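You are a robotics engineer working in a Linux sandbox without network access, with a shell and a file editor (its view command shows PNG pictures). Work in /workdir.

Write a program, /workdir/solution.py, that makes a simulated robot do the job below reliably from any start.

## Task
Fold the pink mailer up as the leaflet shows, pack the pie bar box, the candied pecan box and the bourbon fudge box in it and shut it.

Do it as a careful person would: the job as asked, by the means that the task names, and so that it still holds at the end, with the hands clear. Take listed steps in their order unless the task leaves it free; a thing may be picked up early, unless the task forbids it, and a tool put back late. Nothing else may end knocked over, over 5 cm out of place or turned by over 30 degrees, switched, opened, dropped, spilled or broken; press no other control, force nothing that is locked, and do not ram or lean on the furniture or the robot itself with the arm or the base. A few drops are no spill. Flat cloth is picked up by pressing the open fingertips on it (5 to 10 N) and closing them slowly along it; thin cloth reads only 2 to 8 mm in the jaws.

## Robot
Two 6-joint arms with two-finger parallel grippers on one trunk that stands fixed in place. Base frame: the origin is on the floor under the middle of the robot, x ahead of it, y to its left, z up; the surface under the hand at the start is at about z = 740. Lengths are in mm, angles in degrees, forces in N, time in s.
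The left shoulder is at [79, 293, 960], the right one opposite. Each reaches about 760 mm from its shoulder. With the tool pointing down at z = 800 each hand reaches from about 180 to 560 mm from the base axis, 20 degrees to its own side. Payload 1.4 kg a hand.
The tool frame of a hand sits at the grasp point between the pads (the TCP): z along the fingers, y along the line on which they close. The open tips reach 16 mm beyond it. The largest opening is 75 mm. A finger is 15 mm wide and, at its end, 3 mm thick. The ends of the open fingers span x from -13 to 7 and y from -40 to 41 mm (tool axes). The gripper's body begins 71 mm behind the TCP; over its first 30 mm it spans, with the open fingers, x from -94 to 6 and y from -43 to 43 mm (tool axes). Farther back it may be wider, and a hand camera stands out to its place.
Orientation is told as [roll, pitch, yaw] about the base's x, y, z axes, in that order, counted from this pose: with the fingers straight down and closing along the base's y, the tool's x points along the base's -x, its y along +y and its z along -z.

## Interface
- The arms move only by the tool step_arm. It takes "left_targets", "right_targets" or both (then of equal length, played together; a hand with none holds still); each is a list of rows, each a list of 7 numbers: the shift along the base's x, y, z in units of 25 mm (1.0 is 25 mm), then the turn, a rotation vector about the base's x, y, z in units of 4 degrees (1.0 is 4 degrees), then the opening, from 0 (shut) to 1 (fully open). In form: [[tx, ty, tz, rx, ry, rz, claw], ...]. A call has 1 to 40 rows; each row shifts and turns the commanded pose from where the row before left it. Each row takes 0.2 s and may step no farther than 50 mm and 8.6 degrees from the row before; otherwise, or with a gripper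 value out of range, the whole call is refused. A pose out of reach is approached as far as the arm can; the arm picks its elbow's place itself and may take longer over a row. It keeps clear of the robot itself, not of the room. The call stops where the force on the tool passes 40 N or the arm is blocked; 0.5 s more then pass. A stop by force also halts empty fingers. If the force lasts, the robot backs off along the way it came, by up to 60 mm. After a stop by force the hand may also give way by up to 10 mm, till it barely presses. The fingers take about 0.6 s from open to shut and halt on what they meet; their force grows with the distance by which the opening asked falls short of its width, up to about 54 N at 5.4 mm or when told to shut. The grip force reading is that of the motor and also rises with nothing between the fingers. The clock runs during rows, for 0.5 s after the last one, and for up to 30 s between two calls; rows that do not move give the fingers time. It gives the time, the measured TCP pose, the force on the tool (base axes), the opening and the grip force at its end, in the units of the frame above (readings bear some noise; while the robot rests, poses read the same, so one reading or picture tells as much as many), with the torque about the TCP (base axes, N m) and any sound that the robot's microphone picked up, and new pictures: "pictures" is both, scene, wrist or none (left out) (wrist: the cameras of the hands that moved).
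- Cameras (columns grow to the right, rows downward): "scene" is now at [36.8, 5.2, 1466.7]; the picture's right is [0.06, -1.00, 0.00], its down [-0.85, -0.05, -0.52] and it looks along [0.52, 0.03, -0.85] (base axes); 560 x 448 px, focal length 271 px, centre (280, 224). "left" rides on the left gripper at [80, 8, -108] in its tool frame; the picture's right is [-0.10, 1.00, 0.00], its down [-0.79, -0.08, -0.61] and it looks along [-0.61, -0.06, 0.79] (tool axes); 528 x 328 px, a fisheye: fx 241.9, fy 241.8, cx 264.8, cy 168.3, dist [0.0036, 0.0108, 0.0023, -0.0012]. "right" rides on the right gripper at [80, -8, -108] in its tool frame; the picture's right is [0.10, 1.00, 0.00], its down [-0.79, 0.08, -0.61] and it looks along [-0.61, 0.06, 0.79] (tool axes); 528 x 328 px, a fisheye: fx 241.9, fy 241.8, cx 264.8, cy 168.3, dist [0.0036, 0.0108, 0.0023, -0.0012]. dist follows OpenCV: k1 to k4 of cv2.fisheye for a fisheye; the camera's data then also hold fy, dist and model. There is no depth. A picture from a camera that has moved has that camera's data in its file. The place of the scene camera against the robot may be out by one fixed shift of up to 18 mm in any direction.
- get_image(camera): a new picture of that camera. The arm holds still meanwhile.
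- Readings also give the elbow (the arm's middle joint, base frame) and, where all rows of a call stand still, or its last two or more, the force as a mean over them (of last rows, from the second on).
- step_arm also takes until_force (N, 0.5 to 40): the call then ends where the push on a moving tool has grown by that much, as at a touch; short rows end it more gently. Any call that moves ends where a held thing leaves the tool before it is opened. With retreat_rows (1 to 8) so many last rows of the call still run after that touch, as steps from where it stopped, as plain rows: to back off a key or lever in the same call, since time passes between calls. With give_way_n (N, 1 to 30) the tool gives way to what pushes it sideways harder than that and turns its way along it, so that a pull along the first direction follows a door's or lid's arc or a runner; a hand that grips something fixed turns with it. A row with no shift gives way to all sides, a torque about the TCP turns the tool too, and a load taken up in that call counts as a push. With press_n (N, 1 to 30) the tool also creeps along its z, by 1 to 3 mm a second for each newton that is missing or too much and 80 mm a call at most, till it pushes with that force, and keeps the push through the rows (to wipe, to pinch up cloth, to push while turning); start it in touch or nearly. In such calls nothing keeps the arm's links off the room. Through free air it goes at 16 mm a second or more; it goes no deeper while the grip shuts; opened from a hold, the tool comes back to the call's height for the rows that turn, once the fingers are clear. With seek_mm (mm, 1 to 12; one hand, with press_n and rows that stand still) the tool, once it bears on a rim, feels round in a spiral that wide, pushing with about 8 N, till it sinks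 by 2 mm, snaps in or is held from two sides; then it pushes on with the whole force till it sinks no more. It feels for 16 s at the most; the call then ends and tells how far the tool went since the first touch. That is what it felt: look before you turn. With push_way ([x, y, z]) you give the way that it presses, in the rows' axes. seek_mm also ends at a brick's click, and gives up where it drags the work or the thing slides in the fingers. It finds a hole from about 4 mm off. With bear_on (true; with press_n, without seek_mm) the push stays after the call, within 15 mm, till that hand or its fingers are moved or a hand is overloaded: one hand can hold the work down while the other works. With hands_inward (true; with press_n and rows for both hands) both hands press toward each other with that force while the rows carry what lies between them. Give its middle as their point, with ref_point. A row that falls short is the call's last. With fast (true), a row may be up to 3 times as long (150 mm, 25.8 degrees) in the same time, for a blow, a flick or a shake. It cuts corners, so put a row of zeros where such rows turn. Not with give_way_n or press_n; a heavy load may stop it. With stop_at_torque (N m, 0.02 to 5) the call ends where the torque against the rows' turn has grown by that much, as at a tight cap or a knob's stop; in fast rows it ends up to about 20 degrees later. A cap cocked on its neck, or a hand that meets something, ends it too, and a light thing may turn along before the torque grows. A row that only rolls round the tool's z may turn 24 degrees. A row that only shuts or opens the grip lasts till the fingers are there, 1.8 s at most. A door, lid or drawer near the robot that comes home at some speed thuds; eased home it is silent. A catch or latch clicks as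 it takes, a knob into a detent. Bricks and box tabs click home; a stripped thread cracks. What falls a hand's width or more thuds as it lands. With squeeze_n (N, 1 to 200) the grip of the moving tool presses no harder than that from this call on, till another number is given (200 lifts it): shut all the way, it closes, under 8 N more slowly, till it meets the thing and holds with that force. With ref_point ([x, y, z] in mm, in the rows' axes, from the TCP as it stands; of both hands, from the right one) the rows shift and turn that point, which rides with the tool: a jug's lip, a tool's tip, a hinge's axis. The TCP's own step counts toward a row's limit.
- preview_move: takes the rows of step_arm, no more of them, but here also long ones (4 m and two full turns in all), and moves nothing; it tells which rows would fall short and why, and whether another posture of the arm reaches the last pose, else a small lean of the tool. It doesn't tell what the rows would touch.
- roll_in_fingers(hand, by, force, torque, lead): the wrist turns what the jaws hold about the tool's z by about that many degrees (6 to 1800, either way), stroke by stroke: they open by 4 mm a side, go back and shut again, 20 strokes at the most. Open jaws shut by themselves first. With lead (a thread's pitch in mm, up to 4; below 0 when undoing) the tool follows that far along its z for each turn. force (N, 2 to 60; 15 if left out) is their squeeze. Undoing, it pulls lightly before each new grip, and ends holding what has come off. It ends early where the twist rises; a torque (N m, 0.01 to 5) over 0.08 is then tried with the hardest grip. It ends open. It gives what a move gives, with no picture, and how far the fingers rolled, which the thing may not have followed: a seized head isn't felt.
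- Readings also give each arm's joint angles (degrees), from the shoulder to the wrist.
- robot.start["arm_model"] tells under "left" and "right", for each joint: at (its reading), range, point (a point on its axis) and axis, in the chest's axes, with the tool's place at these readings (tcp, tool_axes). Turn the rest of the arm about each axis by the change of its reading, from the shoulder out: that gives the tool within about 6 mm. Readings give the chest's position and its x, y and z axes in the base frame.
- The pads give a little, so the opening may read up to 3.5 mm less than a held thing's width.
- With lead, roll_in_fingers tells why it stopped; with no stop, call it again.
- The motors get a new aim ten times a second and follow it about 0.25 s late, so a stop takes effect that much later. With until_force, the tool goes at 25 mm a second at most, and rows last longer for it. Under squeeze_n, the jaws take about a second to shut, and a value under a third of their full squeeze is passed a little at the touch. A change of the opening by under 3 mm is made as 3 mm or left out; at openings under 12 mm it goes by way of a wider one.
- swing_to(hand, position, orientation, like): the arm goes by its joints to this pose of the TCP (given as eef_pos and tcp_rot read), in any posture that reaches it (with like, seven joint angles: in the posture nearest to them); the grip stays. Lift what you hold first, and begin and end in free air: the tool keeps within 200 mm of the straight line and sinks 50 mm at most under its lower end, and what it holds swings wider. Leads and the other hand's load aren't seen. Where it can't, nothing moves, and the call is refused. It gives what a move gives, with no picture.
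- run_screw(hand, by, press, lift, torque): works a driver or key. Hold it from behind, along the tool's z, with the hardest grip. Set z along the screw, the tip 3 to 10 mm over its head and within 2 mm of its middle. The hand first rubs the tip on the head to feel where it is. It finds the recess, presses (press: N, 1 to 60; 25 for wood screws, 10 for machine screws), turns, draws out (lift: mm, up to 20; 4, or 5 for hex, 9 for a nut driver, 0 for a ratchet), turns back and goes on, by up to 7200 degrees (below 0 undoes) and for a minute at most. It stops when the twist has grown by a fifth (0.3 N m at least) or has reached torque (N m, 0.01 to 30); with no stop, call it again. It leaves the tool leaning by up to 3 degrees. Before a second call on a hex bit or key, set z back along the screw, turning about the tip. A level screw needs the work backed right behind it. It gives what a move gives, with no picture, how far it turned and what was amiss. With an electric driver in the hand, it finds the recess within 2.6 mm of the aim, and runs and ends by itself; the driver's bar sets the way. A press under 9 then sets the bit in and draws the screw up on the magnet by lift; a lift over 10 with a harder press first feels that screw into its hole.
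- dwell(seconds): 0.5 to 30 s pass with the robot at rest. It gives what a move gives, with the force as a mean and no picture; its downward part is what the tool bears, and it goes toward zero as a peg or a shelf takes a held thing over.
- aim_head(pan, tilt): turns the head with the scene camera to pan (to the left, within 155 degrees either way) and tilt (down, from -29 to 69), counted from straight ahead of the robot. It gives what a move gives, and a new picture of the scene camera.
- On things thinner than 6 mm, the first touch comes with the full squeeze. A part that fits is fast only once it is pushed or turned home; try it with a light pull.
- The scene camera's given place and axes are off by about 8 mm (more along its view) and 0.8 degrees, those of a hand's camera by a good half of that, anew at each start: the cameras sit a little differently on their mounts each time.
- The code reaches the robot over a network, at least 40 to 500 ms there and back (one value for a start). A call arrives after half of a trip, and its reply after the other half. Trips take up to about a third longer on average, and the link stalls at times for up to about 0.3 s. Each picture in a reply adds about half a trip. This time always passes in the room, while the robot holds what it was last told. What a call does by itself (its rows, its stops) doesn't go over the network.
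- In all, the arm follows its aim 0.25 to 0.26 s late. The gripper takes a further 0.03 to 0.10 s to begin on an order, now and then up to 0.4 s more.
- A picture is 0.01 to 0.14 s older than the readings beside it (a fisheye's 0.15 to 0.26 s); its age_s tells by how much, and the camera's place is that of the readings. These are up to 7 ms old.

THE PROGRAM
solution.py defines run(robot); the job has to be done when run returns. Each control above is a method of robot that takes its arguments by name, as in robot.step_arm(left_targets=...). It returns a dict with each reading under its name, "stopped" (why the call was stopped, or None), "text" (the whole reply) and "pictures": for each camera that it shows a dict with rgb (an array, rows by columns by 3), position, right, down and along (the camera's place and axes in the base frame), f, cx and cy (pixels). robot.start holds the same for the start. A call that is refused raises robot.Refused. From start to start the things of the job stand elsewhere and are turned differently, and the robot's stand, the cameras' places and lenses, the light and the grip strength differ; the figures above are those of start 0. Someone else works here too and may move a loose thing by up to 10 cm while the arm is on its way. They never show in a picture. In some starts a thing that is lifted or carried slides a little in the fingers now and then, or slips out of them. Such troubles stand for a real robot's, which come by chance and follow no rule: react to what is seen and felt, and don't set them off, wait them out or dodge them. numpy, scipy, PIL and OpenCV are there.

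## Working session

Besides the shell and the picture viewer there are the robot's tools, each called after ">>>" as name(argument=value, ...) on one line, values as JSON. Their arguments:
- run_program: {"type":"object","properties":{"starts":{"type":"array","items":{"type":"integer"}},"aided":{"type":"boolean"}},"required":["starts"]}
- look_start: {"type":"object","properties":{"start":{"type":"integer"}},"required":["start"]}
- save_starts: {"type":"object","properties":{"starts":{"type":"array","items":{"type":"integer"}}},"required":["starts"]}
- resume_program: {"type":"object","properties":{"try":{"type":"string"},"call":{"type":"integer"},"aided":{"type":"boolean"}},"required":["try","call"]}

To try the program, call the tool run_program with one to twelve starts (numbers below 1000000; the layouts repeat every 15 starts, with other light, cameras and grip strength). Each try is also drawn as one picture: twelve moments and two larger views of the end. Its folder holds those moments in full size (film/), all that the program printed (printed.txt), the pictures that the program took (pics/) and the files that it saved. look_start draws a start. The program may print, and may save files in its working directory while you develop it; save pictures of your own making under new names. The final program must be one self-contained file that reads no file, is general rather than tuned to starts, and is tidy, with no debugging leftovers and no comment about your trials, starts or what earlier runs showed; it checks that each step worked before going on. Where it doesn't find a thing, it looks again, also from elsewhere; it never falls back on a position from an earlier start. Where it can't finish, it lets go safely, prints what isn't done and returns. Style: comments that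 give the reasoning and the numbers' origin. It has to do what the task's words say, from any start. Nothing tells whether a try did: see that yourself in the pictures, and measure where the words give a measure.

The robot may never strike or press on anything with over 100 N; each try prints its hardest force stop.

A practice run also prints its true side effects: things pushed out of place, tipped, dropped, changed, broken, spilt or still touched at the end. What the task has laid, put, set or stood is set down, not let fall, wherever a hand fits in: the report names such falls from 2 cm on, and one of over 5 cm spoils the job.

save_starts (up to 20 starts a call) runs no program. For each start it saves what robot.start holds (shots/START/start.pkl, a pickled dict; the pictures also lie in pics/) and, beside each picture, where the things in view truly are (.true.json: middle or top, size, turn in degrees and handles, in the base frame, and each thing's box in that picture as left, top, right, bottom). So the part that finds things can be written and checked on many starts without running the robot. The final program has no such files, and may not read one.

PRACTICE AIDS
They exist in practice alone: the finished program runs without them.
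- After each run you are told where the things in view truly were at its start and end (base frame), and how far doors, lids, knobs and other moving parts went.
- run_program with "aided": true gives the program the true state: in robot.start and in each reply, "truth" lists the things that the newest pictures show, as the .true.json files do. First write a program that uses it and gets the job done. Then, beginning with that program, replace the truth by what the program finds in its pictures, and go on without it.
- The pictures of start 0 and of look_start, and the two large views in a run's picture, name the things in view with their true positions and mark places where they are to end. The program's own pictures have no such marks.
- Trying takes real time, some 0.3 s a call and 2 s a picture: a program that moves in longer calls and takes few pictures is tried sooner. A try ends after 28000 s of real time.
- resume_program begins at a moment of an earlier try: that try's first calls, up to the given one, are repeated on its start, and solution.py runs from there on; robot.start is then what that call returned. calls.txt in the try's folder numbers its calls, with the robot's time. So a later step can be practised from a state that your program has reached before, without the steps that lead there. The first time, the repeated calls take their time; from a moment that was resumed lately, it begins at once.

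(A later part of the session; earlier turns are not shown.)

```bash
cd /workdir && cat src/p2.py
```

```text
# --------------------------------------------------------------------------------------- vision


class View:
    """One picture with its camera: place p and axes R (right, down, along) in the base frame."""

    def __init__(self, picture, p, R):
        self.p, self.R = p, R
        self.f = V(picture['f'], picture.get('fy', picture['f']))
        self.centre = V(picture['cx'], picture['cy'])
        self.dist = picture.get('dist')
        rgb = np.asarray(picture['rgb'])
        self.size = V(rgb.shape[1], rgb.shape[0])
        # Differences of log colours depend little on shading; the 12 keeps dark pixels from being noisy.
        self.log = np.log(cv2.GaussianBlur(rgb.astype(np.float32), (0, 0), .7) + 12)
        self.pink = (self.log[..., 0] + self.log[..., 2]) / 2 - self.log[..., 1]
        self.glare = (rgb[..., 0] > 226) & (rgb[..., 2] > 208)      # overexposed card is as white as a wall
        self.white = (rgb[..., 1] > 230).astype(np.uint8)           # where even green is washed out, no edge shows
        self.hidden = np.zeros(rgb.shape[:2], np.uint8)
        if self.dist is not None:       # the black corners of a fisheye picture
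            black = cv2.morphologyEx((rgb.max(2) < 14).astype(np.uint8), cv2.MORPH_OPEN, np.ones((5, 5)))
            self.hidden = cv2.dilate(black, np.ones((9, 9)))
        self.card = None

    def _bend(self, t):
        return 1 + t * t * np.polyval(np.asarray(self.dist)[::-1], t * t)

    def project(self, P):
        """Pixels of base-frame points."""
        d = (P - self.p) @ self.R
        if self.dist is None:
            return self.centre + self.f * d[..., :2] / np.maximum(d[..., 2:], 20)
        r = np.linalg.norm(d[..., :2], axis=-1, keepdims=True) + 1e-9
        t = np.arctan2(r, d[..., 2:])
        return self.centre + self.f * d[..., :2] / r * t * self._bend(np.minimum(t, 1.6))

    def rays(self, uv):
        """Base-frame directions of pixels."""
        xy = (uv - self.centre) / self.f
        r = np.linalg.norm(xy, axis=-1, keepdims=True) + 1e-9
        t = np.arctan(r) if self.dist is None else r / self._bend(r / self._bend(r))
        return np.concatenate([xy / r * np.sin(t), np.cos(t)], -1) @ self.R.T

    @staticmethod
    def pick(image, uv, outside=0):
        """The image's values at the pixels uv."""
        grid = uv.astype(np.float32).reshape(len(uv), -1, 2)
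        values = cv2.remap(image, grid, None, cv2.INTER_LINEAR, borderValue=outside)
        return values.reshape(*uv.shape[:-1], *image.shape[2:])

    def fill(self, outlines, hull=False):
        """Mask of the polygons (or of their convex hulls) whose corners are given in the base frame."""
        mask = np.zeros_like(self.hidden)
        for outline in outlines:
            uv = np.round(self.project(outline) * 8).astype(np.int32)
            cv2.fillPoly(mask, [cv2.convexHull(uv) if hull else uv], 1, shift=3)
        return mask

    def hide(self, solids):
        """Leaves out what these convex solids cover, and rates every other pixel from -1 to 1 for card."""
        ahead = [P[(P - self.p) @ self.R[:, 2] > 20] for P in solids]
        self.hidden |= cv2.dilate(self.fill([P for P in ahead if len(P) > 2], hull=True), np.ones((5, 5)))
        # Wood is the least pink large surface; the card lies 0.16 to 0.28 above it, grey 0.04.
        wood = np.percentile(self.pink[self.hidden == 0], 20)
        self.card = np.clip((self.pink - wood - .11) / .04, self.glare - np.float32(1), 1) * (self.hidden == 0)


def cuboid(lo, hi):
    return np.array([(x, y, z) for x in (lo[0], hi[0]) for y in (lo[1], hi[1]) for z in (lo[2], hi[2])], float)


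def arm_solids(arm, q, width, own_camera):
    """Convex solids round an arm; its own camera sees only the gripper."""
    p, R, joints, _ = arm.fk(q)
    # A finger widens from its tip to its carriage, by 45 degrees on the tool's -x side.
    finger = np.vstack([cuboid((-8, -2, 18), (9, 5, 18)), cuboid((-58, -2, -34), (10, 27, -34)),
                        cuboid((-96, -2, -66), (10, 29, -50))]) + (0, width / 2, 0)
    parts = [finger, finger * (1, -1, 1), cuboid((-96, -45, -90), (10, 45, -54))]
    if own_camera:
        return [P @ R.T + p for P in parts]
    parts += [cuboid((-80, -36, -200), (-8, 36, -86)), cuboid((-10, -22, -140), (104, 22, -104))]
    ball = np.vstack([cuboid((-.6,) * 3, (.6,) * 3), np.eye(3), -np.eye(3)])
    links = [np.vstack([joints[i] + r * ball, joints[i + 1] + r * ball])
             for i, r in ((1, 70), (2, 60), (3, 62), (4, 50))]
    return [P @ R.T + p for P in parts] + links


PLATE = cuboid((0, -420, 850), (165, 420, 890))         # the plate that the arms stand on


def _outlines():
    """Points every 6 mm along each panel's outline with outward normals, and each panel's convex hull."""
    panel, points, normals, hulls = [], [], [], []
    for k, name in enumerate(NAMES):
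        corners = np.array(PANELS[name][3], np.float32)
        if cv2.contourArea(corners, True) < 0:
            corners = corners[::-1]
        for a, b in zip(corners, np.roll(corners, -1, 0)):
            n = max(1, round(np.linalg.norm(b - a) / 6))
            along = unit(b - a)
            for t in (np.arange(n) + .5) / n:
                panel.append(k)
                points.append((*(a + t * (b - a)), 0))
                normals.append((along[1], -along[0], 0))
        hull = cv2.convexHull(corners)[:, 0].astype(float)
        out = np.array([unit(e)[::-1] * (1, -1) for e in np.roll(hull, -1, 0) - hull])
        hulls.append((out.T, (out * hull).sum(1)))
    return np.array(panel), np.array(points, float), np.array(normals, float), hulls


EDGE_PANEL, EDGE_POINT, EDGE_NORMAL, HULLS = _outlines()
EDGE_SPLIT = np.flatnonzero(np.diff(EDGE_PANEL)) + 1
MOVES = np.eye(len(NAMES), dtype=bool)                  # MOVES[k, j]: panel k swings with crease j
for _k in range(1, len(NAMES)):
    MOVES[_k] |= MOVES[PARENT[_k]]


def outline_points(Rs, ts):
    return np.einsum('nij,nj->ni', Rs[EDGE_PANEL], EDGE_POINT) + ts[EDGE_PANEL]


def outlines(box):
    """Each panel's outline in the base frame."""
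    return np.split(outline_points(*box.frames()), EDGE_SPLIT)


def overlap(views, box):
    """Card pixels less other pixels inside the mailer's silhouette, summed over the views."""
    polygons = outlines(box)
    return sum(float(np.vdot(view.fill(polygons).astype(np.float32), view.card)) for view in views)


def cast(Rs, ts, eye, rays):
    """Distance along each ray to the first panel that it meets, and that panel (-1: none)."""
    far, hit = np.full(len(rays), np.inf), np.full(len(rays), -1)
    for k, (R, t, (normals, reach)) in enumerate(zip(Rs, ts, HULLS)):
        o, d = (eye - t) @ R, rays @ R
        u = (np.sign(o[2]) * CARD / 2 - o[2]) / (d[:, 2] + 1e-12)
        met = (u > 0) & (u < far) & ((o[:2] + u[:, None] * d[:, :2]) @ normals < reach + .4).all(1)
        far[met], hit[met] = u[met], k
    return far, hit


def visible_edges(view, Rs, ts):
    """Outline points that the view shows: place, pixel, outward normal, panel, whether card lies behind."""
    R = Rs[EDGE_PANEL]
    X = outline_points(Rs, ts)
    facing = ((view.p - X) * R[:, :, 2]).sum(1)
    X = X + np.sign(facing)[:, None] * R[:, :, 2] * CARD / 2
    out = np.einsum('nij,nj->ni', R, EDGE_NORMAL)
    uv, distance = view.project(X), np.linalg.norm(X - view.p, axis=1)
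    along = view.project(X + np.cross(R[:, :, 2], out)) - uv
    n = along[:, ::-1] * (1, -1) / (np.linalg.norm(along, axis=1, keepdims=True) + 1e-9)
    n *= np.sign((n * (view.project(X + out) - uv)).sum(1))[:, None]
    far, hit = cast(Rs, ts, view.p, view.rays(np.clip(np.r_[uv - 1.5 * n, uv + 2.5 * n], 0, view.size)))
    inside, beyond = np.split(hit, 2)
    flush = (abs((R[:, :, 2] * Rs[beyond, :, 2]).sum(1)) > .97) & (far[len(X):] < distance + 12)
    shown = ((inside == EDGE_PANEL) & ~flush & (abs(facing) > .06 * distance)
             & (uv > 4).all(1) & (uv < view.size - 5).all(1) & (view.pick(view.hidden, uv, 1) == 0))
    return X[shown], uv[shown], n[shown], EDGE_PANEL[shown], beyond[shown] >= 0


def seek_edges(view, uv, n, inner, reach):
    """Looks along the normals for the edge; gives its offset in pixels and its strength.

    Against the table an edge is a drop in pinkness; against other card it is a step in brightness."""
    steps = np.arange(-reach - 2, reach + 3.)
    line = uv[:, None] + steps[:, None] * n[:, None]

    def drop(image):
        p = view.pick(image, line)
        return (p[:, :-4] + p[:, 1:-3] - p[:, 3:-1] - p[:, 4:]) / 2

    r = drop(view.pink) / .2
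    r = np.where(inner[:, None], np.maximum(r, abs(drop(view.log[..., 0])) / .3), r)
    hidden = view.pick(view.hidden, line, 1) > 0
    r[hidden[:, :-4] | hidden[:, 4:]] = 0
    near = np.exp(-.5 * (steps[2:-2] / reach) ** 2)
    i = ((np.minimum(r, 1) + .2 * r) * near)[:, 1:-1].argmax(1) + 1
    a, b, c = (r[np.arange(len(i)), i + k] for k in (-1, 0, 1))
    return steps[2:-2][i] + np.clip((a - c) / (2 * np.minimum(a - 2 * b + c, -1e-6)), -1, 1), b


def fit_edges(views, box, spread, play, reaches):
    """Robust least squares of the mailer's state and of a small shift of each camera on the edges seen.

    spread and play are the standard deviations expected of the state and of a camera (mm, degrees).
    Box and views are changed. Gives the edges' information matrix and the share of the silhouette matched."""
    m = len(box.state)
    prior = np.diag(1 / np.r_[spread, np.tile(np.repeat(play, 3), len(views))] ** 2)
    total = np.zeros(len(prior))
    for reach in reaches:
        Rs, ts = box.frames()
        hinges, axes = np.einsum('kij,kj->ki', Rs, HINGE) + ts, np.einsum('kij,kj->ki', Rs, AXIS)
        axes[0] = UP
        rows = []
        for i, view in enumerate(views):
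            X, uv, n, panel, inner = visible_edges(view, Rs, ts)
            if not len(X):
                continue
            offset, strength = seek_edges(view, uv, n, inner, reach)
            G = np.stack([((view.project(X + e / 10) - uv) * n).sum(1) * 10 for e in np.eye(3)], 1)
            J = np.zeros((len(X), len(prior)))
            J[:, :2] = G[:, :2]
            J[:, 2:m] = np.radians((np.cross(axes, X[:, None] - hinges) * G[:, None]).sum(2)) * MOVES[panel]
            J[:, m + 6 * i:m + 6 * i + 6] = -np.c_[G, np.radians(np.cross(X - view.p, G))]
            rows.append((J, offset, strength, inner, view.pick(view.white, uv) > 0))
        if not rows:
            return 0 * prior, 0
        J, offset, strength, inner, white = map(np.concatenate, zip(*rows))
        trust = np.clip((strength - .2) / .3, 0, 1) * np.where(inner, .3, 1) / 4     # 2 px for a good edge
        x = np.zeros(len(prior))
        for k in range(8):
            miss = offset - J @ x
            w = trust / (1 + (miss / max(.8, reach / (2 + 1.2 * k))) ** 2) ** 2
            info = J.T @ (J * w[:, None])
            x = np.linalg.solve(info + prior, J.T @ (w * offset) - prior @ total)
        total += x
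        box.state += x[:m]
        for view, d in zip(views, x[m:].reshape(-1, 6)):
            view.p, view.R = view.p + d[:3], rv(*d[3:]) @ view.R
    matched = (abs(miss) < 1.5) & (strength > .3) & ~inner
    return info, matched.sum() / max(40, (matched | ~inner & ~white).sum())


def spreads(pose, creases):
    """Standard deviations of the state; 3 mm of place count as a degree of yaw."""
    return np.r_[pose, pose, pose / 3, np.full(len(NAMES) - 1, creases)]


def climb(score, x, steps, halvings):
    """Coordinate ascent of score from x, in steps that are halved so many times."""
    x, best = V(*x), score(x)
    for size in .5 ** np.arange(halvings + 1):
        for _ in range(12):
            trials = [x + sign * size * d for d in np.diag(steps) for sign in (1, -1)]
            scores = [score(t) for t in trials]
            if max(scores) <= best:
                break
            x, best = trials[int(np.argmax(scores))], max(scores)
    return x, best


def search_pose(views, box):
    """The mailer's pose from anywhere on the table, for its present shape; views[0] is the scene camera's."""
    view = views[0]
    centres = [P.mean(0) for P in outlines(box.but((0, 0, 0)))]
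    probes = np.vstack([c + .75 * (P[::5] - c) for c, P in zip(centres, outlines(box.but((0, 0, 0))))])
    grid = np.array([(x, y, 0) for x in range(220, 700, 15) for y in range(-360, 400, 15)], float)
    card, found = cv2.GaussianBlur(view.card, (0, 0), 1.5), []
    for yaw in range(-180, 180, 10):
        score = view.pick(card, view.project(grid[:, None] + probes @ yawed(yaw).T)).mean(1)
        pose = (*grid[score.argmax(), :2], yaw)
        found.append((overlap(views, box.but(pose)), pose))
    tops = [climb(lambda p: overlap(views, box.but(p)), pose, (12, 12, 4), 2) for _, pose in sorted(found)[-4:]]
    return max(tops, key=lambda top: top[1])[0]


def scan_creases(views, box, names):
    """Tries each named crease over its whole range. The expected angle wins where the views cannot tell."""
    expected = box.but()
    for name in 2 * list(names):
        low = -70 if name == 'lid' else -30 if 'ear' in name else 0
        trials = [box.but(**{name: a}) for a in (box[name], *np.arange(low, 125, 7.))]
        if name == 'back':      # the lid makes most of the silhouette, so it is also tried pointing as it does
            trials += [trial.but(lid=box['lid'] + box['back'] - trial['back']) for trial in trials[1:]]
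        scores = [overlap(views, trial) - .6 * abs(trial.state - expected.state).sum() for trial in trials]
        box.state = trials[int(np.argmax(scores))].state


def measure(views, expected, creases):
    """The share of the silhouette that is matched, and the mailer's state, from what it is expected to be.

    While the match is poor the search widens: to all creases, then to the whole table, as someone may have moved it."""
    found = []
    for names, anywhere in ((creases, False), (NAMES[1:], False), (creases, True)):
        box, cameras = expected.but(), [copy.copy(view) for view in views]
        if anywhere:
            box.state[:3] = search_pose(views, box)
        for _ in range(2):
            box.state[:3] = climb(lambda p: overlap(views, box.but(p)), box.pose, (8, 8, 3), 2)[0]
            scan_creases(views, box, names)
        _, matched = fit_edges(cameras, box, spreads(6, 6), (.8, .25), (7, 5, 4, 3, 2))
        if not found or matched > found[0] + .03:
            found = matched, box
        if found[0] > .78:
            break
    return found


def lock_on(view, box):
    """Turns a camera that may be off by many degrees until the mailer's silhouette falls on the card."""
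    mask, card = (cv2.resize(a.astype(np.float32), None, fx=.25, fy=.25, interpolation=cv2.INTER_AREA)
                  for a in (view.fill(outlines(box)), view.card))
    match = cv2.matchTemplate(np.pad(card, 12), mask, cv2.TM_CCORR)
    du, dv = np.degrees((V(*cv2.minMaxLoc(match)[3]) - 12) * 4 / view.f)
    view.R = view.R @ rv(dv, -du, 0)


GOOD = V(90, 46, 20)                    # length, width and height of each small box
GOODS = ('pie bar', 'candied pecan', 'bourbon fudge')


def good_corners(pose, z=TABLE):
    return cuboid(-GOOD * (.5, .5, 0), GOOD * (.5, .5, 1)) @ yawed(pose[2]).T + (*pose[:2], z)


def colour_map(view, name, box, inside):
    """Rates each pixel from -1 to 1 for the colour of this good, and from 0 to 1 for bare wood.

    Against the wood the pie bar box is redder (pinkness +0.1), the pecan box greener (red -0.3), the fudge box
    lacks blue (yellow +0.5) and the card has more of it (yellow -0.5)."""
    red, yellow = view.log[..., 0] - view.log[..., 1], view.log[..., 1] - view.log[..., 2]
    shown = (view.hidden == 0) & (cv2.dilate(view.fill(outlines(box)), np.ones((3, 3))) == 0)
    table = view.fill([cuboid((300, -430, TABLE), (650, 430, TABLE))], hull=True).astype(bool) & shown
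    table = table if table.any() else shown
    red, yellow = red - np.median(red[table]), yellow - np.median(yellow[table])
    rating = {'pie bar': np.min([(red - yellow - .08) / .06, (red + .03) / .04, (yellow + .27) / .05], 0),
              'candied pecan': np.minimum((yellow - red - .09) / .06, (-red - .1) / .06),
              'bourbon fudge': (yellow - .17) / .1}[name]
    if inside:      # only what shows through the mailer's opening; there shaded card is as red as the pie bar box
        wings = [P for panel, P in zip(NAMES, outlines(box)) if 'wing' in panel]
        opening = view.fill([box.to_base(cuboid((-60, -92, 65), (60, 92, 65)))], hull=True)
        shown = (view.hidden == 0) & (opening > view.fill(wings))
        if name == 'pie bar':
            card = np.percentile(yellow[view.fill(outlines(box)) > 0], 35)
            rating = np.min([(yellow - card - .08) / .04, (.25 - yellow) / .1, (red + .03) / .05], 0)
        return np.clip(rating, -1, 1) * shown, np.zeros_like(red)
    wood = (abs(red) < .06) & (abs(yellow) < .1)
    return np.clip(rating, -1, 1) * shown, np.where(shown, wood, .6).astype(np.float32)


def find_good(views, name, box, inside=False):
    """Pose (x, y, direction of the long side) of a good on the table or in the mailer, or None."""
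    maps = [colour_map(view, name, box, inside) for view in views]
    px, z = 4, TABLE + CARD * inside
    xs, ys = np.arange(130, 820, px), np.arange(-660, 700, px)
    plan = np.stack([*np.meshgrid(xs, ys, indexing='ij'), np.full((len(xs), len(ys)), z + 14)], -1)
    colour, wood = zip(*[[view.pick(a, view.project(plan)) for a in pair] for view, pair in zip(views, maps)])
    colour, wood = sum(colour) / np.maximum(1, np.count_nonzero(colour, axis=0), dtype=np.float32), np.max(wood, 0)
    u, v = np.mgrid[-20:21, -20:21] * px
    best = (-np.inf,)
    for yaw in range(0, 180, 12):
        # Distance outside the good's rectangle: its colour within, wood in a ring round it.
        d = np.maximum(abs(u * cos(yaw) + v * sin(yaw)) - GOOD[0] / 2, abs(v * cos(yaw) - u * sin(yaw)) - GOOD[1] / 2)
        within, ring = (k.astype(np.float32) / k.sum() for k in (d < 0, (d > 10) & (d < 24)))
        score = cv2.filter2D(colour, -1, within - ring / 2) + cv2.filter2D(wood, -1, ring)
        i, j = np.unravel_index(score[xs < 730].argmax(), score.shape)      # no hand reaches farther
        best = max(best, (score[i, j], (xs[i], ys[j], yaw)))

    def masks(pose):
        corners = good_corners(pose, z)         # in the mailer, neighbours hide all but the top
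        return [view.fill([corners[1::2] if inside else corners], hull=True) for view in views]

    def match(pose):
        return sum(float((mask * m[0]).sum()) for mask, m in zip(masks(pose), maps))

    pose, score = climb(match, best[1], (6, 6, 8), 3)
    around = np.linalg.norm(plan[..., :2] - pose[:2], axis=2)
    if pose[0] > 660 and wood[(around > 52) & (around < 70)].mean() < .45:
        return None         # one of the leaflet's drawings, which have paper round them
    shown = sum(np.count_nonzero(mask * m[0]) for mask, m in zip(masks(pose), maps))
    return pose if score > (.1 if inside else .2) * shown and shown > .4 * max(map(np.sum, masks(pose))) else None
```

```bash
cd /workdir && cat src/p4.py
```

```text
# -------------------------------------------------------------------------------------- looking


def post(s):
    """Where a hand waits between steps: beside the mailer, its camera looking at it from the side."""
    return Way((385, s * 255, 960), lean(s, 30, 8, 75))


def high_post(s):
    """A second viewpoint, from which other faces of the card catch the light."""
    return Way((350, s * 290, 1010), lean(s, 22, 12, 60))


def aside(s):
    """Where an arm hides nothing of the table from the head's camera."""
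    return Way((255, s * 540, 950), lean(s, 8, 8))


def look_from(bot, place, pictures='both'):
    """Brings both hands to place(side); the two still rows let the arms settle before the pictures."""
    bot.go({s: place(s) for s in HAND}, step=40, turn=8, hold=2, pictures=pictures)
    return list(bot.views().values())


def find_blank(bot):
    """Finds the flat blank with the head's camera, turning the head if need be."""
    for pan, tilt in ((0, 58), (0, 50), (20, 58), (-20, 58), (0, 66)):
        bot.go({s: aside(s) for s in HAND}, step=40, turn=8)
        bot.reply = bot.robot.aim_head(pan=pan, tilt=tilt)
        view = bot.views()[0]
        bot.box = Box(search_pose([view], Box()))
        if fit_edges([view], bot.box, spreads(10, .01), (10, 1), (6, 4, 3, 2))[1] > .6:
            return
    raise Failed('the flat mailer is not to be seen')


# Tip x, y from the hands' midline, height, tilt, fwd, yaw: poses as varied as those of the work to come.
CALIBRATION_POSES = ((400, 170, 170, 25, 10, 20), (380, 130, 120, 25, 12, 75), (450, 140, 80, 55, 15, 85),
                     (440, 120, 70, 58, 25, 0), (340, 150, 60, 50, 5, -15), (330, 120, 70, 12, 8, 0),
                     (470, 110, 90, 5, 30, 10), (420, 140, 110, 0, 5, 80), (350, 160, 100, 40, 25, 45),
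                     (460, 170, 60, 20, 5, -20), (390, 110, 150, 45, 0, 10), (430, 120, 60, 30, 20, 55))


def calibrate(bot, needed):
    """Finds the joints' offsets and the cameras' mounts from pictures of the flat blank.

    The read poses of the hands are off by up to 6 degrees, the folds need them within about 2 mm. Each
    picture tells how its camera must move for the blank's outline to fit; these moves are explained by six
    offsets and a mount per arm, the head camera's mount and the blank's pose (33 unknowns). Of each hand's
    pictures, the needed number must agree with the result."""
    for s in HAND:
        bot.arm[s].offsets = np.zeros(6)
    bot.mount = {s: np.zeros(6) for s in bot.mount}
    find_blank(bot)
    midline = np.clip(bot.box.to_base((50, 0, 0))[1], -60, 60)
    shots = [bot.reply]
    for k, (x, y, z, *angles) in enumerate(CALIBRATION_POSES):
        shift = midline + (-50, 0, 50)[(k + needed) % 3]        # a new attempt looks from other places
        bot.go({s: Way((x, shift + s * y, TABLE + z), lean(s, *angles), 30) for s in HAND},
               step=35, turn=8, hold=2, pictures='wrist', may_stop=True)
        shots.append(bot.reply)
    view = look_from(bot, aside, 'scene')[0]
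    last, box = bot.reply, bot.box.but()
    if np.linalg.norm(search_pose([view], box)[:2] - box.pose[:2]) > 18:
        raise Failed('the mailer was moved during the calibration')
    first = {1: 0, -1: 12, 0: 24}
    prior = np.diag(1 / np.r_[np.tile([2.5] * 6 + [4] * 3 + [.6] * 3, 2), [8] * 3, [.8] * 3, [20, 20, 3]] ** 2)
    x = np.zeros(33)
    for reaches in ((14, 8, 5, 3, 3), (6, 4, 3, 2)):
        data = []
        for bot.reply in shots:
            for s, view in bot.views().items():
                p, R, J = view.p, view.R, np.zeros((6, 33))
                if reaches[0] > 10:
                    lock_on(view, bot.box)
                info, matched = fit_edges([view], bot.box.but(), spreads(.01, .01), (15, 5), reaches)
                if matched < .5:        # a fit that has locked on the wrong edges matches under 45 %
                    continue
                if s:
                    _, _, points, axes = bot.arm[s].fk(bot.joints(s))
                    J[:, first[s]:first[s] + 6] = np.vstack([np.radians(np.cross(axes, p - points)).T, axes.T])
                m = first[s] + 6 * abs(s)
                J[:3, m:m + 3] = J[3:, m + 3:m + 6] = R
                J[:2, 30:32] = -np.eye(2)
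                J[:, 32] = -np.r_[np.radians(np.cross(UP, p - bot.box.to_base((0, 0, 0)))), UP]
                # The joints' play leaves each picture about 0.6 mm and 0.2 degrees off on its own.
                cover = np.linalg.inv(info[-6:, -6:] + 1e-4 * np.eye(6)) + np.diag([.36] * 3 + [.04] * 3)
                data.append((s, J, np.r_[view.p - p, to_rv(view.R @ R.T)], np.linalg.inv(cover)))
        d = np.zeros(33)
        for k in range(6):
            misses = [(y - J @ d) @ W @ (y - J @ d) for _, J, y, W in data]
            rows = [(J, y, W / (1 + min(k, 1) * miss / 20)) for (_, J, y, W), miss in zip(data, misses)]
            d = np.linalg.solve(prior + sum(J.T @ W @ J for J, _, W in rows),
                                sum(J.T @ W @ y for J, y, W in rows) - prior @ x)
        x += d
        bot.box.state[:3] += d[30:]
        for s, m in first.items():
            bot.mount[s] = bot.mount[s] + d[m + 6 * abs(s):][:6]
            if s:
                bot.arm[s].offsets = bot.arm[s].offsets + d[m:m + 6]
    bot.reply = last
    agreeing = [s for (s, *_), miss in zip(data, misses) if miss < 30]
    if min(agreeing.count(s) for s in HAND) < needed:
        raise Failed('the calibration pictures disagree')


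def survey(bot, *creases):
    """Measures the mailer from both posts and the head; creases names those that may be far from expected."""
    matched, box = measure(look_from(bot, post), bot.box, creases)
    if matched < .55:       # a right fit matches 60 to 95 % of the silhouette
        second = measure(look_from(bot, high_post), bot.box, creases)
        matched, box = max((matched, box), second, key=lambda found: found[0])
        bot.go({s: post(s) for s in HAND}, hold=2)
    if matched < .3:
        raise Failed('the mailer is not to be made out')
    bot.box = box.but((*box.pose[:2], wrap(box.pose[2])))
    bot.resync(*HAND)


def via(bot, s, *ways, **options):
    """Moves one hand through these waypoints."""
    return bot.go({s: list(ways)}, **options)


def withdraw(bot):
    """Backs both hands out from wherever they are: along the fingers, which taper, then over the lid."""
    for s in (bot.busy, -bot.busy):
        here = bot.here(s)
        if min(np.linalg.norm(here.p - place(s).p) for place in (post, aside)) < 30:
            continue
        if here.w == 0 and holds_good(bot, s):
            lower(bot, s, here.but((TABLE + 10 - here.p[2]) * UP))
        here = bot.here(s).but(w=min(75, bot.width(s) + 8))
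        via(bot, s, here, hold=2, may_stop=True, squeeze_n=200)
        via(bot, s, here.but(-110 * here.R[:, 2]), step=12, may_stop=True)
        x, y, _ = bot.tip(s)
        if s * y < 120:
            via(bot, s, Way((min(x, 360), y, 990), lean(s, 50, 10)), step=15, may_stop=True)
        via(bot, s, post(s), may_stop=True)


# ---------------------------------------------------------------------------------------- goods

WORK_ZONE = (-365, 330)         # y between which the blank and the fingers sweep the table


def locate_goods(bot, names):
    """Finds these goods on the table with the head's camera; it looks again, farther round and with the arms
    elsewhere, for any that it misses."""
    for name in names:
        bot.goods.pop(name, None)
    for place, pan, tilt in ((aside, 22, 58), (post, 40, 52), (aside, 45, 64)):
        bot.go({s: place(s) for s in HAND}, step=40, turn=8)
        views = []
        for aim in ((pan, tilt), (-pan, tilt), (0, 58)):
            bot.reply = bot.robot.aim_head(pan=aim[0], tilt=aim[1])
            views.append(bot.views()[0])
        for name in names:
            if name not in bot.goods and (pose := find_good(views, name, bot.box)) is not None:
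                bot.goods[name] = pose
        if set(names) <= set(bot.goods):
            return


def grip_way(s, pose, fwd, z=TABLE):
    """Jaws round a good that lies at pose, the tool pointing along it by fwd.

    The pads reach ahead of a leaning tip, so the tip goes 12 mm short of the middle, 10 mm over the ground."""
    Z = yawed(pose[2])
    return Way(V(*pose[:2], z) + Z @ V(-12, 0, 10), Z @ lean(s, 0, fwd), 72)


def plate_gap(arm, way):
    """How far the gripper, its camera and the wrist stay ahead of the robot's own plate."""
    q, _ = arm.ik(way.tcp(), way.R, arm.q0)
    corners = np.vstack(arm_solids(arm, q, way.w, False)[:5])
    return corners[corners[:, 2] < PLATE[:, 2].max() + 25, 0].min() - PLATE[:, 0].max() + 10


def choose_grip(bot, pose, leans):
    """The hand, the good's pose as seen from the end that is gripped, and the lean; None if out of reach."""
    s = 1 if pose[1] > 0 else -1
    options = []
    for flip in (0, 180):
        for rank, fwd in enumerate(leans):
            way = grip_way(s, pose + (0, 0, flip), fwd)
            room = min(min(bot.arm[s].slack(w), plate_gap(bot.arm[s], w)) for w in (way, way.but(120 * UP)))
            if room > 3:
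                options.append((min(room, 12) - 3 * rank, flip, fwd))
    if options:
        _, flip, fwd = max(options)
        return s, pose + (0, 0, flip), fwd


def rake(bot, pose):
    """Draws a good that no grip reaches toward the shoulder, with the fingertips behind it."""
    s = 1 if pose[1] > 0 else -1
    away = V(*pose[:2], 0) - V(*bot.arm[s].points[0, :2], 0)
    heading = np.degrees(np.arctan2(away[1], away[0]))
    u, skew = unit(away), heading - pose[2]
    edge = min(GOOD[0] / 2 / (abs(cos(skew)) + 1e-6), (GOOD[1] / 2 + 12 * abs(cos(skew))) / (abs(sin(skew)) + 1e-6))
    for fwd in (25, 33, 40, 46):        # beyond 46 degrees the hand's camera would touch the table
        behind = Way(V(*pose[:2], TABLE + 9) + u * (edge + 16 + fwd / 4), yawed(heading) @ lean(s, 0, fwd), 20)
        if bot.arm[s].slack(behind.but(30 * UP)) > -1:
            break
    via(bot, s, behind.but(70 * UP - 60 * u), behind.but(30 * UP), may_stop=True)
    drawn = behind.but(-u * np.clip(np.linalg.norm(away) - 430, 60, 140))
    via(bot, s, behind, drawn, drawn.but(10 * u + 5 * UP), drawn.but(80 * UP + 10 * u), step=12, may_stop=True)


def pick(bot, name, leans):
    """Grips and lifts a good. Gives the hand and its lean, or None if no grip with these leans reaches it."""
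    for _ in range(3):
        choice = choose_grip(bot, bot.goods[name], leans)
        if choice is None:
            return None
        s, pose, fwd = choice
        way = grip_way(s, pose, fwd)
        via(bot, s, way.but(120 * UP), way.but(60 * UP), step=35, turn=8, hold=2, pictures='wrist')
        # Someone may have moved it meanwhile, and the hand's camera sees it better anyway.
        seen = find_good([bot.views()[s]], name, bot.box)
        if seen is None:
            bot.tries['see', name] += 1
            if bot.tries['see', name] % 2:
                raise Failed(f'the {name} box is not where it was')
            seen = pose         # the head's camera has just found it here again
        bot.goods[name] = seen
        if np.linalg.norm(seen[:2] - pose[:2]) < 25:
            break
    way = grip_way(s, V(*seen[:2], pose[2] + wrap(2 * (seen[2] - pose[2])) / 2), fwd)
    via(bot, s, way.but(30 * UP), way, step=12, hold=1, until_force=14)
    via(bot, s, way.but(w=0), hold=4, squeeze_n=16)
    convey(bot, s, way.but(35 * UP, w=0))
    return s, fwd


def holds_good(bot, s):
    """A good is 46 mm wide, and the pads give by up to 3.5 mm."""
    return 39 < bot.width(s) < 51


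def convey(bot, s, *ways, **options):
    """Moves a gripped good and checks that it is still between the jaws."""
    if not via(bot, s, *ways, may_stop=True, **options) or not holds_good(bot, s):
        raise Failed('the good is not in the hand, or it met something')


def lower(bot, s, way):
    """Lowers a gripped good to way, or until it touches down; tells whether it got there."""
    via(bot, s, way.but(-3 * UP), step=5, hold=1, may_stop=True, until_force=9)
    return bot.tip(s)[2] < way.p[2] + 9


def room_at(spot, others):
    """Least distance from these outlines to the middle third of a good that lies lengthwise at spot."""
    return min(-cv2.pointPolygonTest(cv2.convexHull(P[:, :2].astype(np.float32)), (spot[0] + x, spot[1]), True)
               for P in others for x in (-15, 0, 15))


def in_the_way(pose):
    y = good_corners(pose)[:, 1]
    return y.max() > WORK_ZONE[0] and y.min() < WORK_ZONE[1]


def lay_aside(bot, name, s, fwd):
    """Sets the good in the hand down beside the work zone, lengthwise, with room for the open jaws (58 mm).

    The table's sides may be as near as y = 490."""
    others = outlines(bot.box) + [good_corners(pose) for other, pose in bot.goods.items() if other != name]
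    spots = [V(x, s * y, 0) for y in (415, 440, 392) for x in (380, 500, 410, 440, 470, 530, 560, 350)]
    spots = [spot for spot in spots if bot.arm[s].slack(grip_way(s, spot, fwd).but(35 * UP)) > 2] or spots
    for _ in range(3):
        spot = max(spots, key=lambda spot: min(room_at(spot, others), 58))
        way = grip_way(s, spot, fwd).but(w=0)
        raised = bot.here(s).but(max(0, TABLE + 45 - bot.tip(s)[2]) * UP)
        convey(bot, s, raised, way.but(35 * UP), way.but(27 * UP), step=20)
        if lower(bot, s, way):
            break
        others.append(good_corners(spot))
    here = bot.here(s).but(w=68)
    via(bot, s, here, here, here.but(70 * UP), step=15, squeeze_n=200)


def park(bot, name):
    """Moves a good to where it is out of the way and easy to grip."""
    held = pick(bot, name, (27, 15, 36, 4, -6))
    if held is None:
        rake(bot, bot.goods[name])
    else:
        lay_aside(bot, name, *held)


def clear_table(bot):
    """Parks every good that lies where the mailer is to be folded."""
    for _ in range(9):
        locate_goods(bot, GOODS)
        names = [name for name, pose in bot.goods.items() if in_the_way(pose)]
        if not names:
            return
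        try:
            park(bot, max(names, key=lambda name: abs(bot.goods[name][1])))
        except Failed:
            withdraw(bot)


# --------------------------------------------------------------------------- moving the mailer

ACROSS = V(408, 30, -90)        # lid to the right: each long crease lies between the hands
AHEAD = V(430, 0, 0)            # lid away from the robot: each side faces a hand
NEAR = V(382, 0, 0)             # the same, with the wings in reach
SHUT = V(392, 45, -87)          # lid to the right again: one hand is before the tuck flap, one behind the lid

DRAG_SPOTS = [(x, s * y) for s in HAND for x, y in
              ((-92, 128), (92, 128), (207, 120), (280, 45), (0, 205), (0, 135), (-95, 55), (190, 45))]


def drag(bot, goal):
    """One stroke of both fingertips pressed on the flat blank, toward the goal pose.

    Finger and table grip the card about equally, so the fingers must be far apart and on small flaps to turn
    it, and about a tenth of the turn is lost. They keep 285 mm ahead, where there is always table."""
    box = bot.box
    spots = [spot for spot in DRAG_SPOTS if spot[0] < 251 or box['tuck'] < 10]      # not on a creased tuck flap
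    pivot, end = box.to_base((50, 0, 0)), Box(goal).to_base((50, 0, 0)) - (7, 0, 0)     # loaded tips creep ahead
    turns = {np.clip(1.12 * wrap(goal[2] - box.pose[2]), -most, most) for most in (75, 55, 35, 15, 0)}
    best = (-np.inf,)
    for turn, shift in [(turn, part * (end - pivot)) for turn in turns for part in (1, .6, .3)]:
        paths = np.array([[pivot + t * shift + yawed(t * turn) @ (box.to_base((*spot, CARD)) - pivot)
                           for t in np.linspace(0, 1, 9)] for spot in spots])
        usable = {s: paths[(paths[..., 0].min(1) > 285) & (paths[..., 0].max(1) < 580)
                           & (np.linalg.norm(paths[..., :2] - bot.arm[s].points[0, :2], axis=2).max(1) < 550)]
                  for s in HAND}
        for left in usable[1]:
            for right in usable[-1]:
                apart = (left - right)[:, 1].min()
                span = min(np.linalg.norm(left[0] - right[0]), 400)
                score = abs(turn) + np.linalg.norm(shift) / 3 + span / 3 + apart / 20
                if apart > 160 and score > best[0]:
                    best = (score, {1: left, -1: right}, turn / 1.12, shift)
    if len(best) == 1:
        raise Failed('no place to press on the blank')
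    _, path, turn, shift = best

    def way(s, k):
        p = path[s][k]
        return Way(p, lean(s, 8 + max(0, 100 - s * p[1]) / 8, np.interp(p[0], [400, 600], [0, 25])))

    bot.go({s: way(s, 0).but(30 * UP) for s in HAND}, step=35, turn=8)
    bot.go({s: way(s, 0).but(F=-7 * UP) for s in HAND}, step=10, hold=1)
    for s in HAND:      # each millimetre of error in height is 2 N, so the height is taken from the touch
        path[s][:, 2] = bot.tip(s)[2]
    bot.go({s: [way(s, k).but(F=5 * unit(path[s][k] - path[s][k - 1]) - 10 * UP) for k in range(1, 9)]
            for s in HAND}, step=14, hold=1)
    bot.go({s: [bot.here(s).but(z * UP) for z in (3, 45)] for s in HAND}, step=12)
    yaw = box.pose[2] + turn
    box.state[:3] = (*(pivot + shift - yawed(yaw) @ V(50, 0, 0))[:2], yaw)


def front_grip(box, y, flip, tilt, up=38):
    """Jaws astride the front wall at Y = y, so far up the wall, leaning along it by tilt."""
    R = box.axes @ rv(0, box['front'] - 90, 0) @ rv(tilt, 0, 0) @ yawed(flip) @ DOWNWARD
    return Way(box.to_base(box.on('front', -64 - up, y, 0)), R)


def seize(bot, s, way, squeeze):
    """Pinches the front wall at way."""
    via(bot, s, way.but(-80 * way.R[:, 2], w=40), step=35, turn=8)
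    via(bot, s, way.but(w=40), step=20)
    via(bot, s, way, hold=3, squeeze_n=squeeze)
    if not 1 < bot.width(s) < 8:
        raise Failed('the front wall is not between the jaws')


def let_go(bot, s):
    """Opens the jaws and backs out along the fingers."""
    here = bot.here(s).but(w=40)
    via(bot, s, here, here, here.but(-80 * here.R[:, 2]), squeeze_n=200)


def carry(bot, goal):
    """Pinches the front wall and slides the mailer as far toward the goal pose as one wrist can turn."""
    box = bot.box
    change = V(*(goal[:2] - box.pose[:2]), wrap(goal[2] - box.pose[2]))
    stages = [box.but(box.pose + t * change) for t in np.linspace(0, 1, 7)]
    options = []
    for s in HAND:
        for grip in [(s * 45, flip, tilt) for flip in (90, -90) for tilt in (0, 12, -12, 24, -24)]:
            ways = [front_grip(stage, *grip) for stage in stages]
            room = [bot.arm[s].slack(way) if s * way.p[1] > -45 else -1
                    for way in [front_grip(box, *grip, up=118)] + ways]
            n = (np.minimum.accumulate(room) > 6).sum()
            options.append((n, min(*room[:max(n, 1)], 20) - abs(grip[2]) / 4, s, ways))
    n, _, s, ways = max(options, key=lambda option: option[:2])
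    if n < 3:
        raise Failed('the front wall is out of reach')

    def overhead(way):
        """Higher than the tuck flap (230 mm), which the hand must pass; up there the wrist has to lean."""
        return Way((*way.p[:2], TABLE + 250), rv(-s * 20, -20, 0) @ way.R, 40)

    via(bot, s, post(s).but(30 * UP), overhead(ways[0]), step=35, turn=8, may_stop=True)
    seize(bot, s, ways[0], 30)
    via(bot, s, *[way.but(2 * UP) for way in ways[1:n - 1]], step=12, turn=4, hold=1)
    bot.box = stages[n - 2]
    let_go(bot, s)
    via(bot, s, overhead(bot.here(s)), post(s).but(30 * UP), step=35, turn=8, may_stop=True)
```

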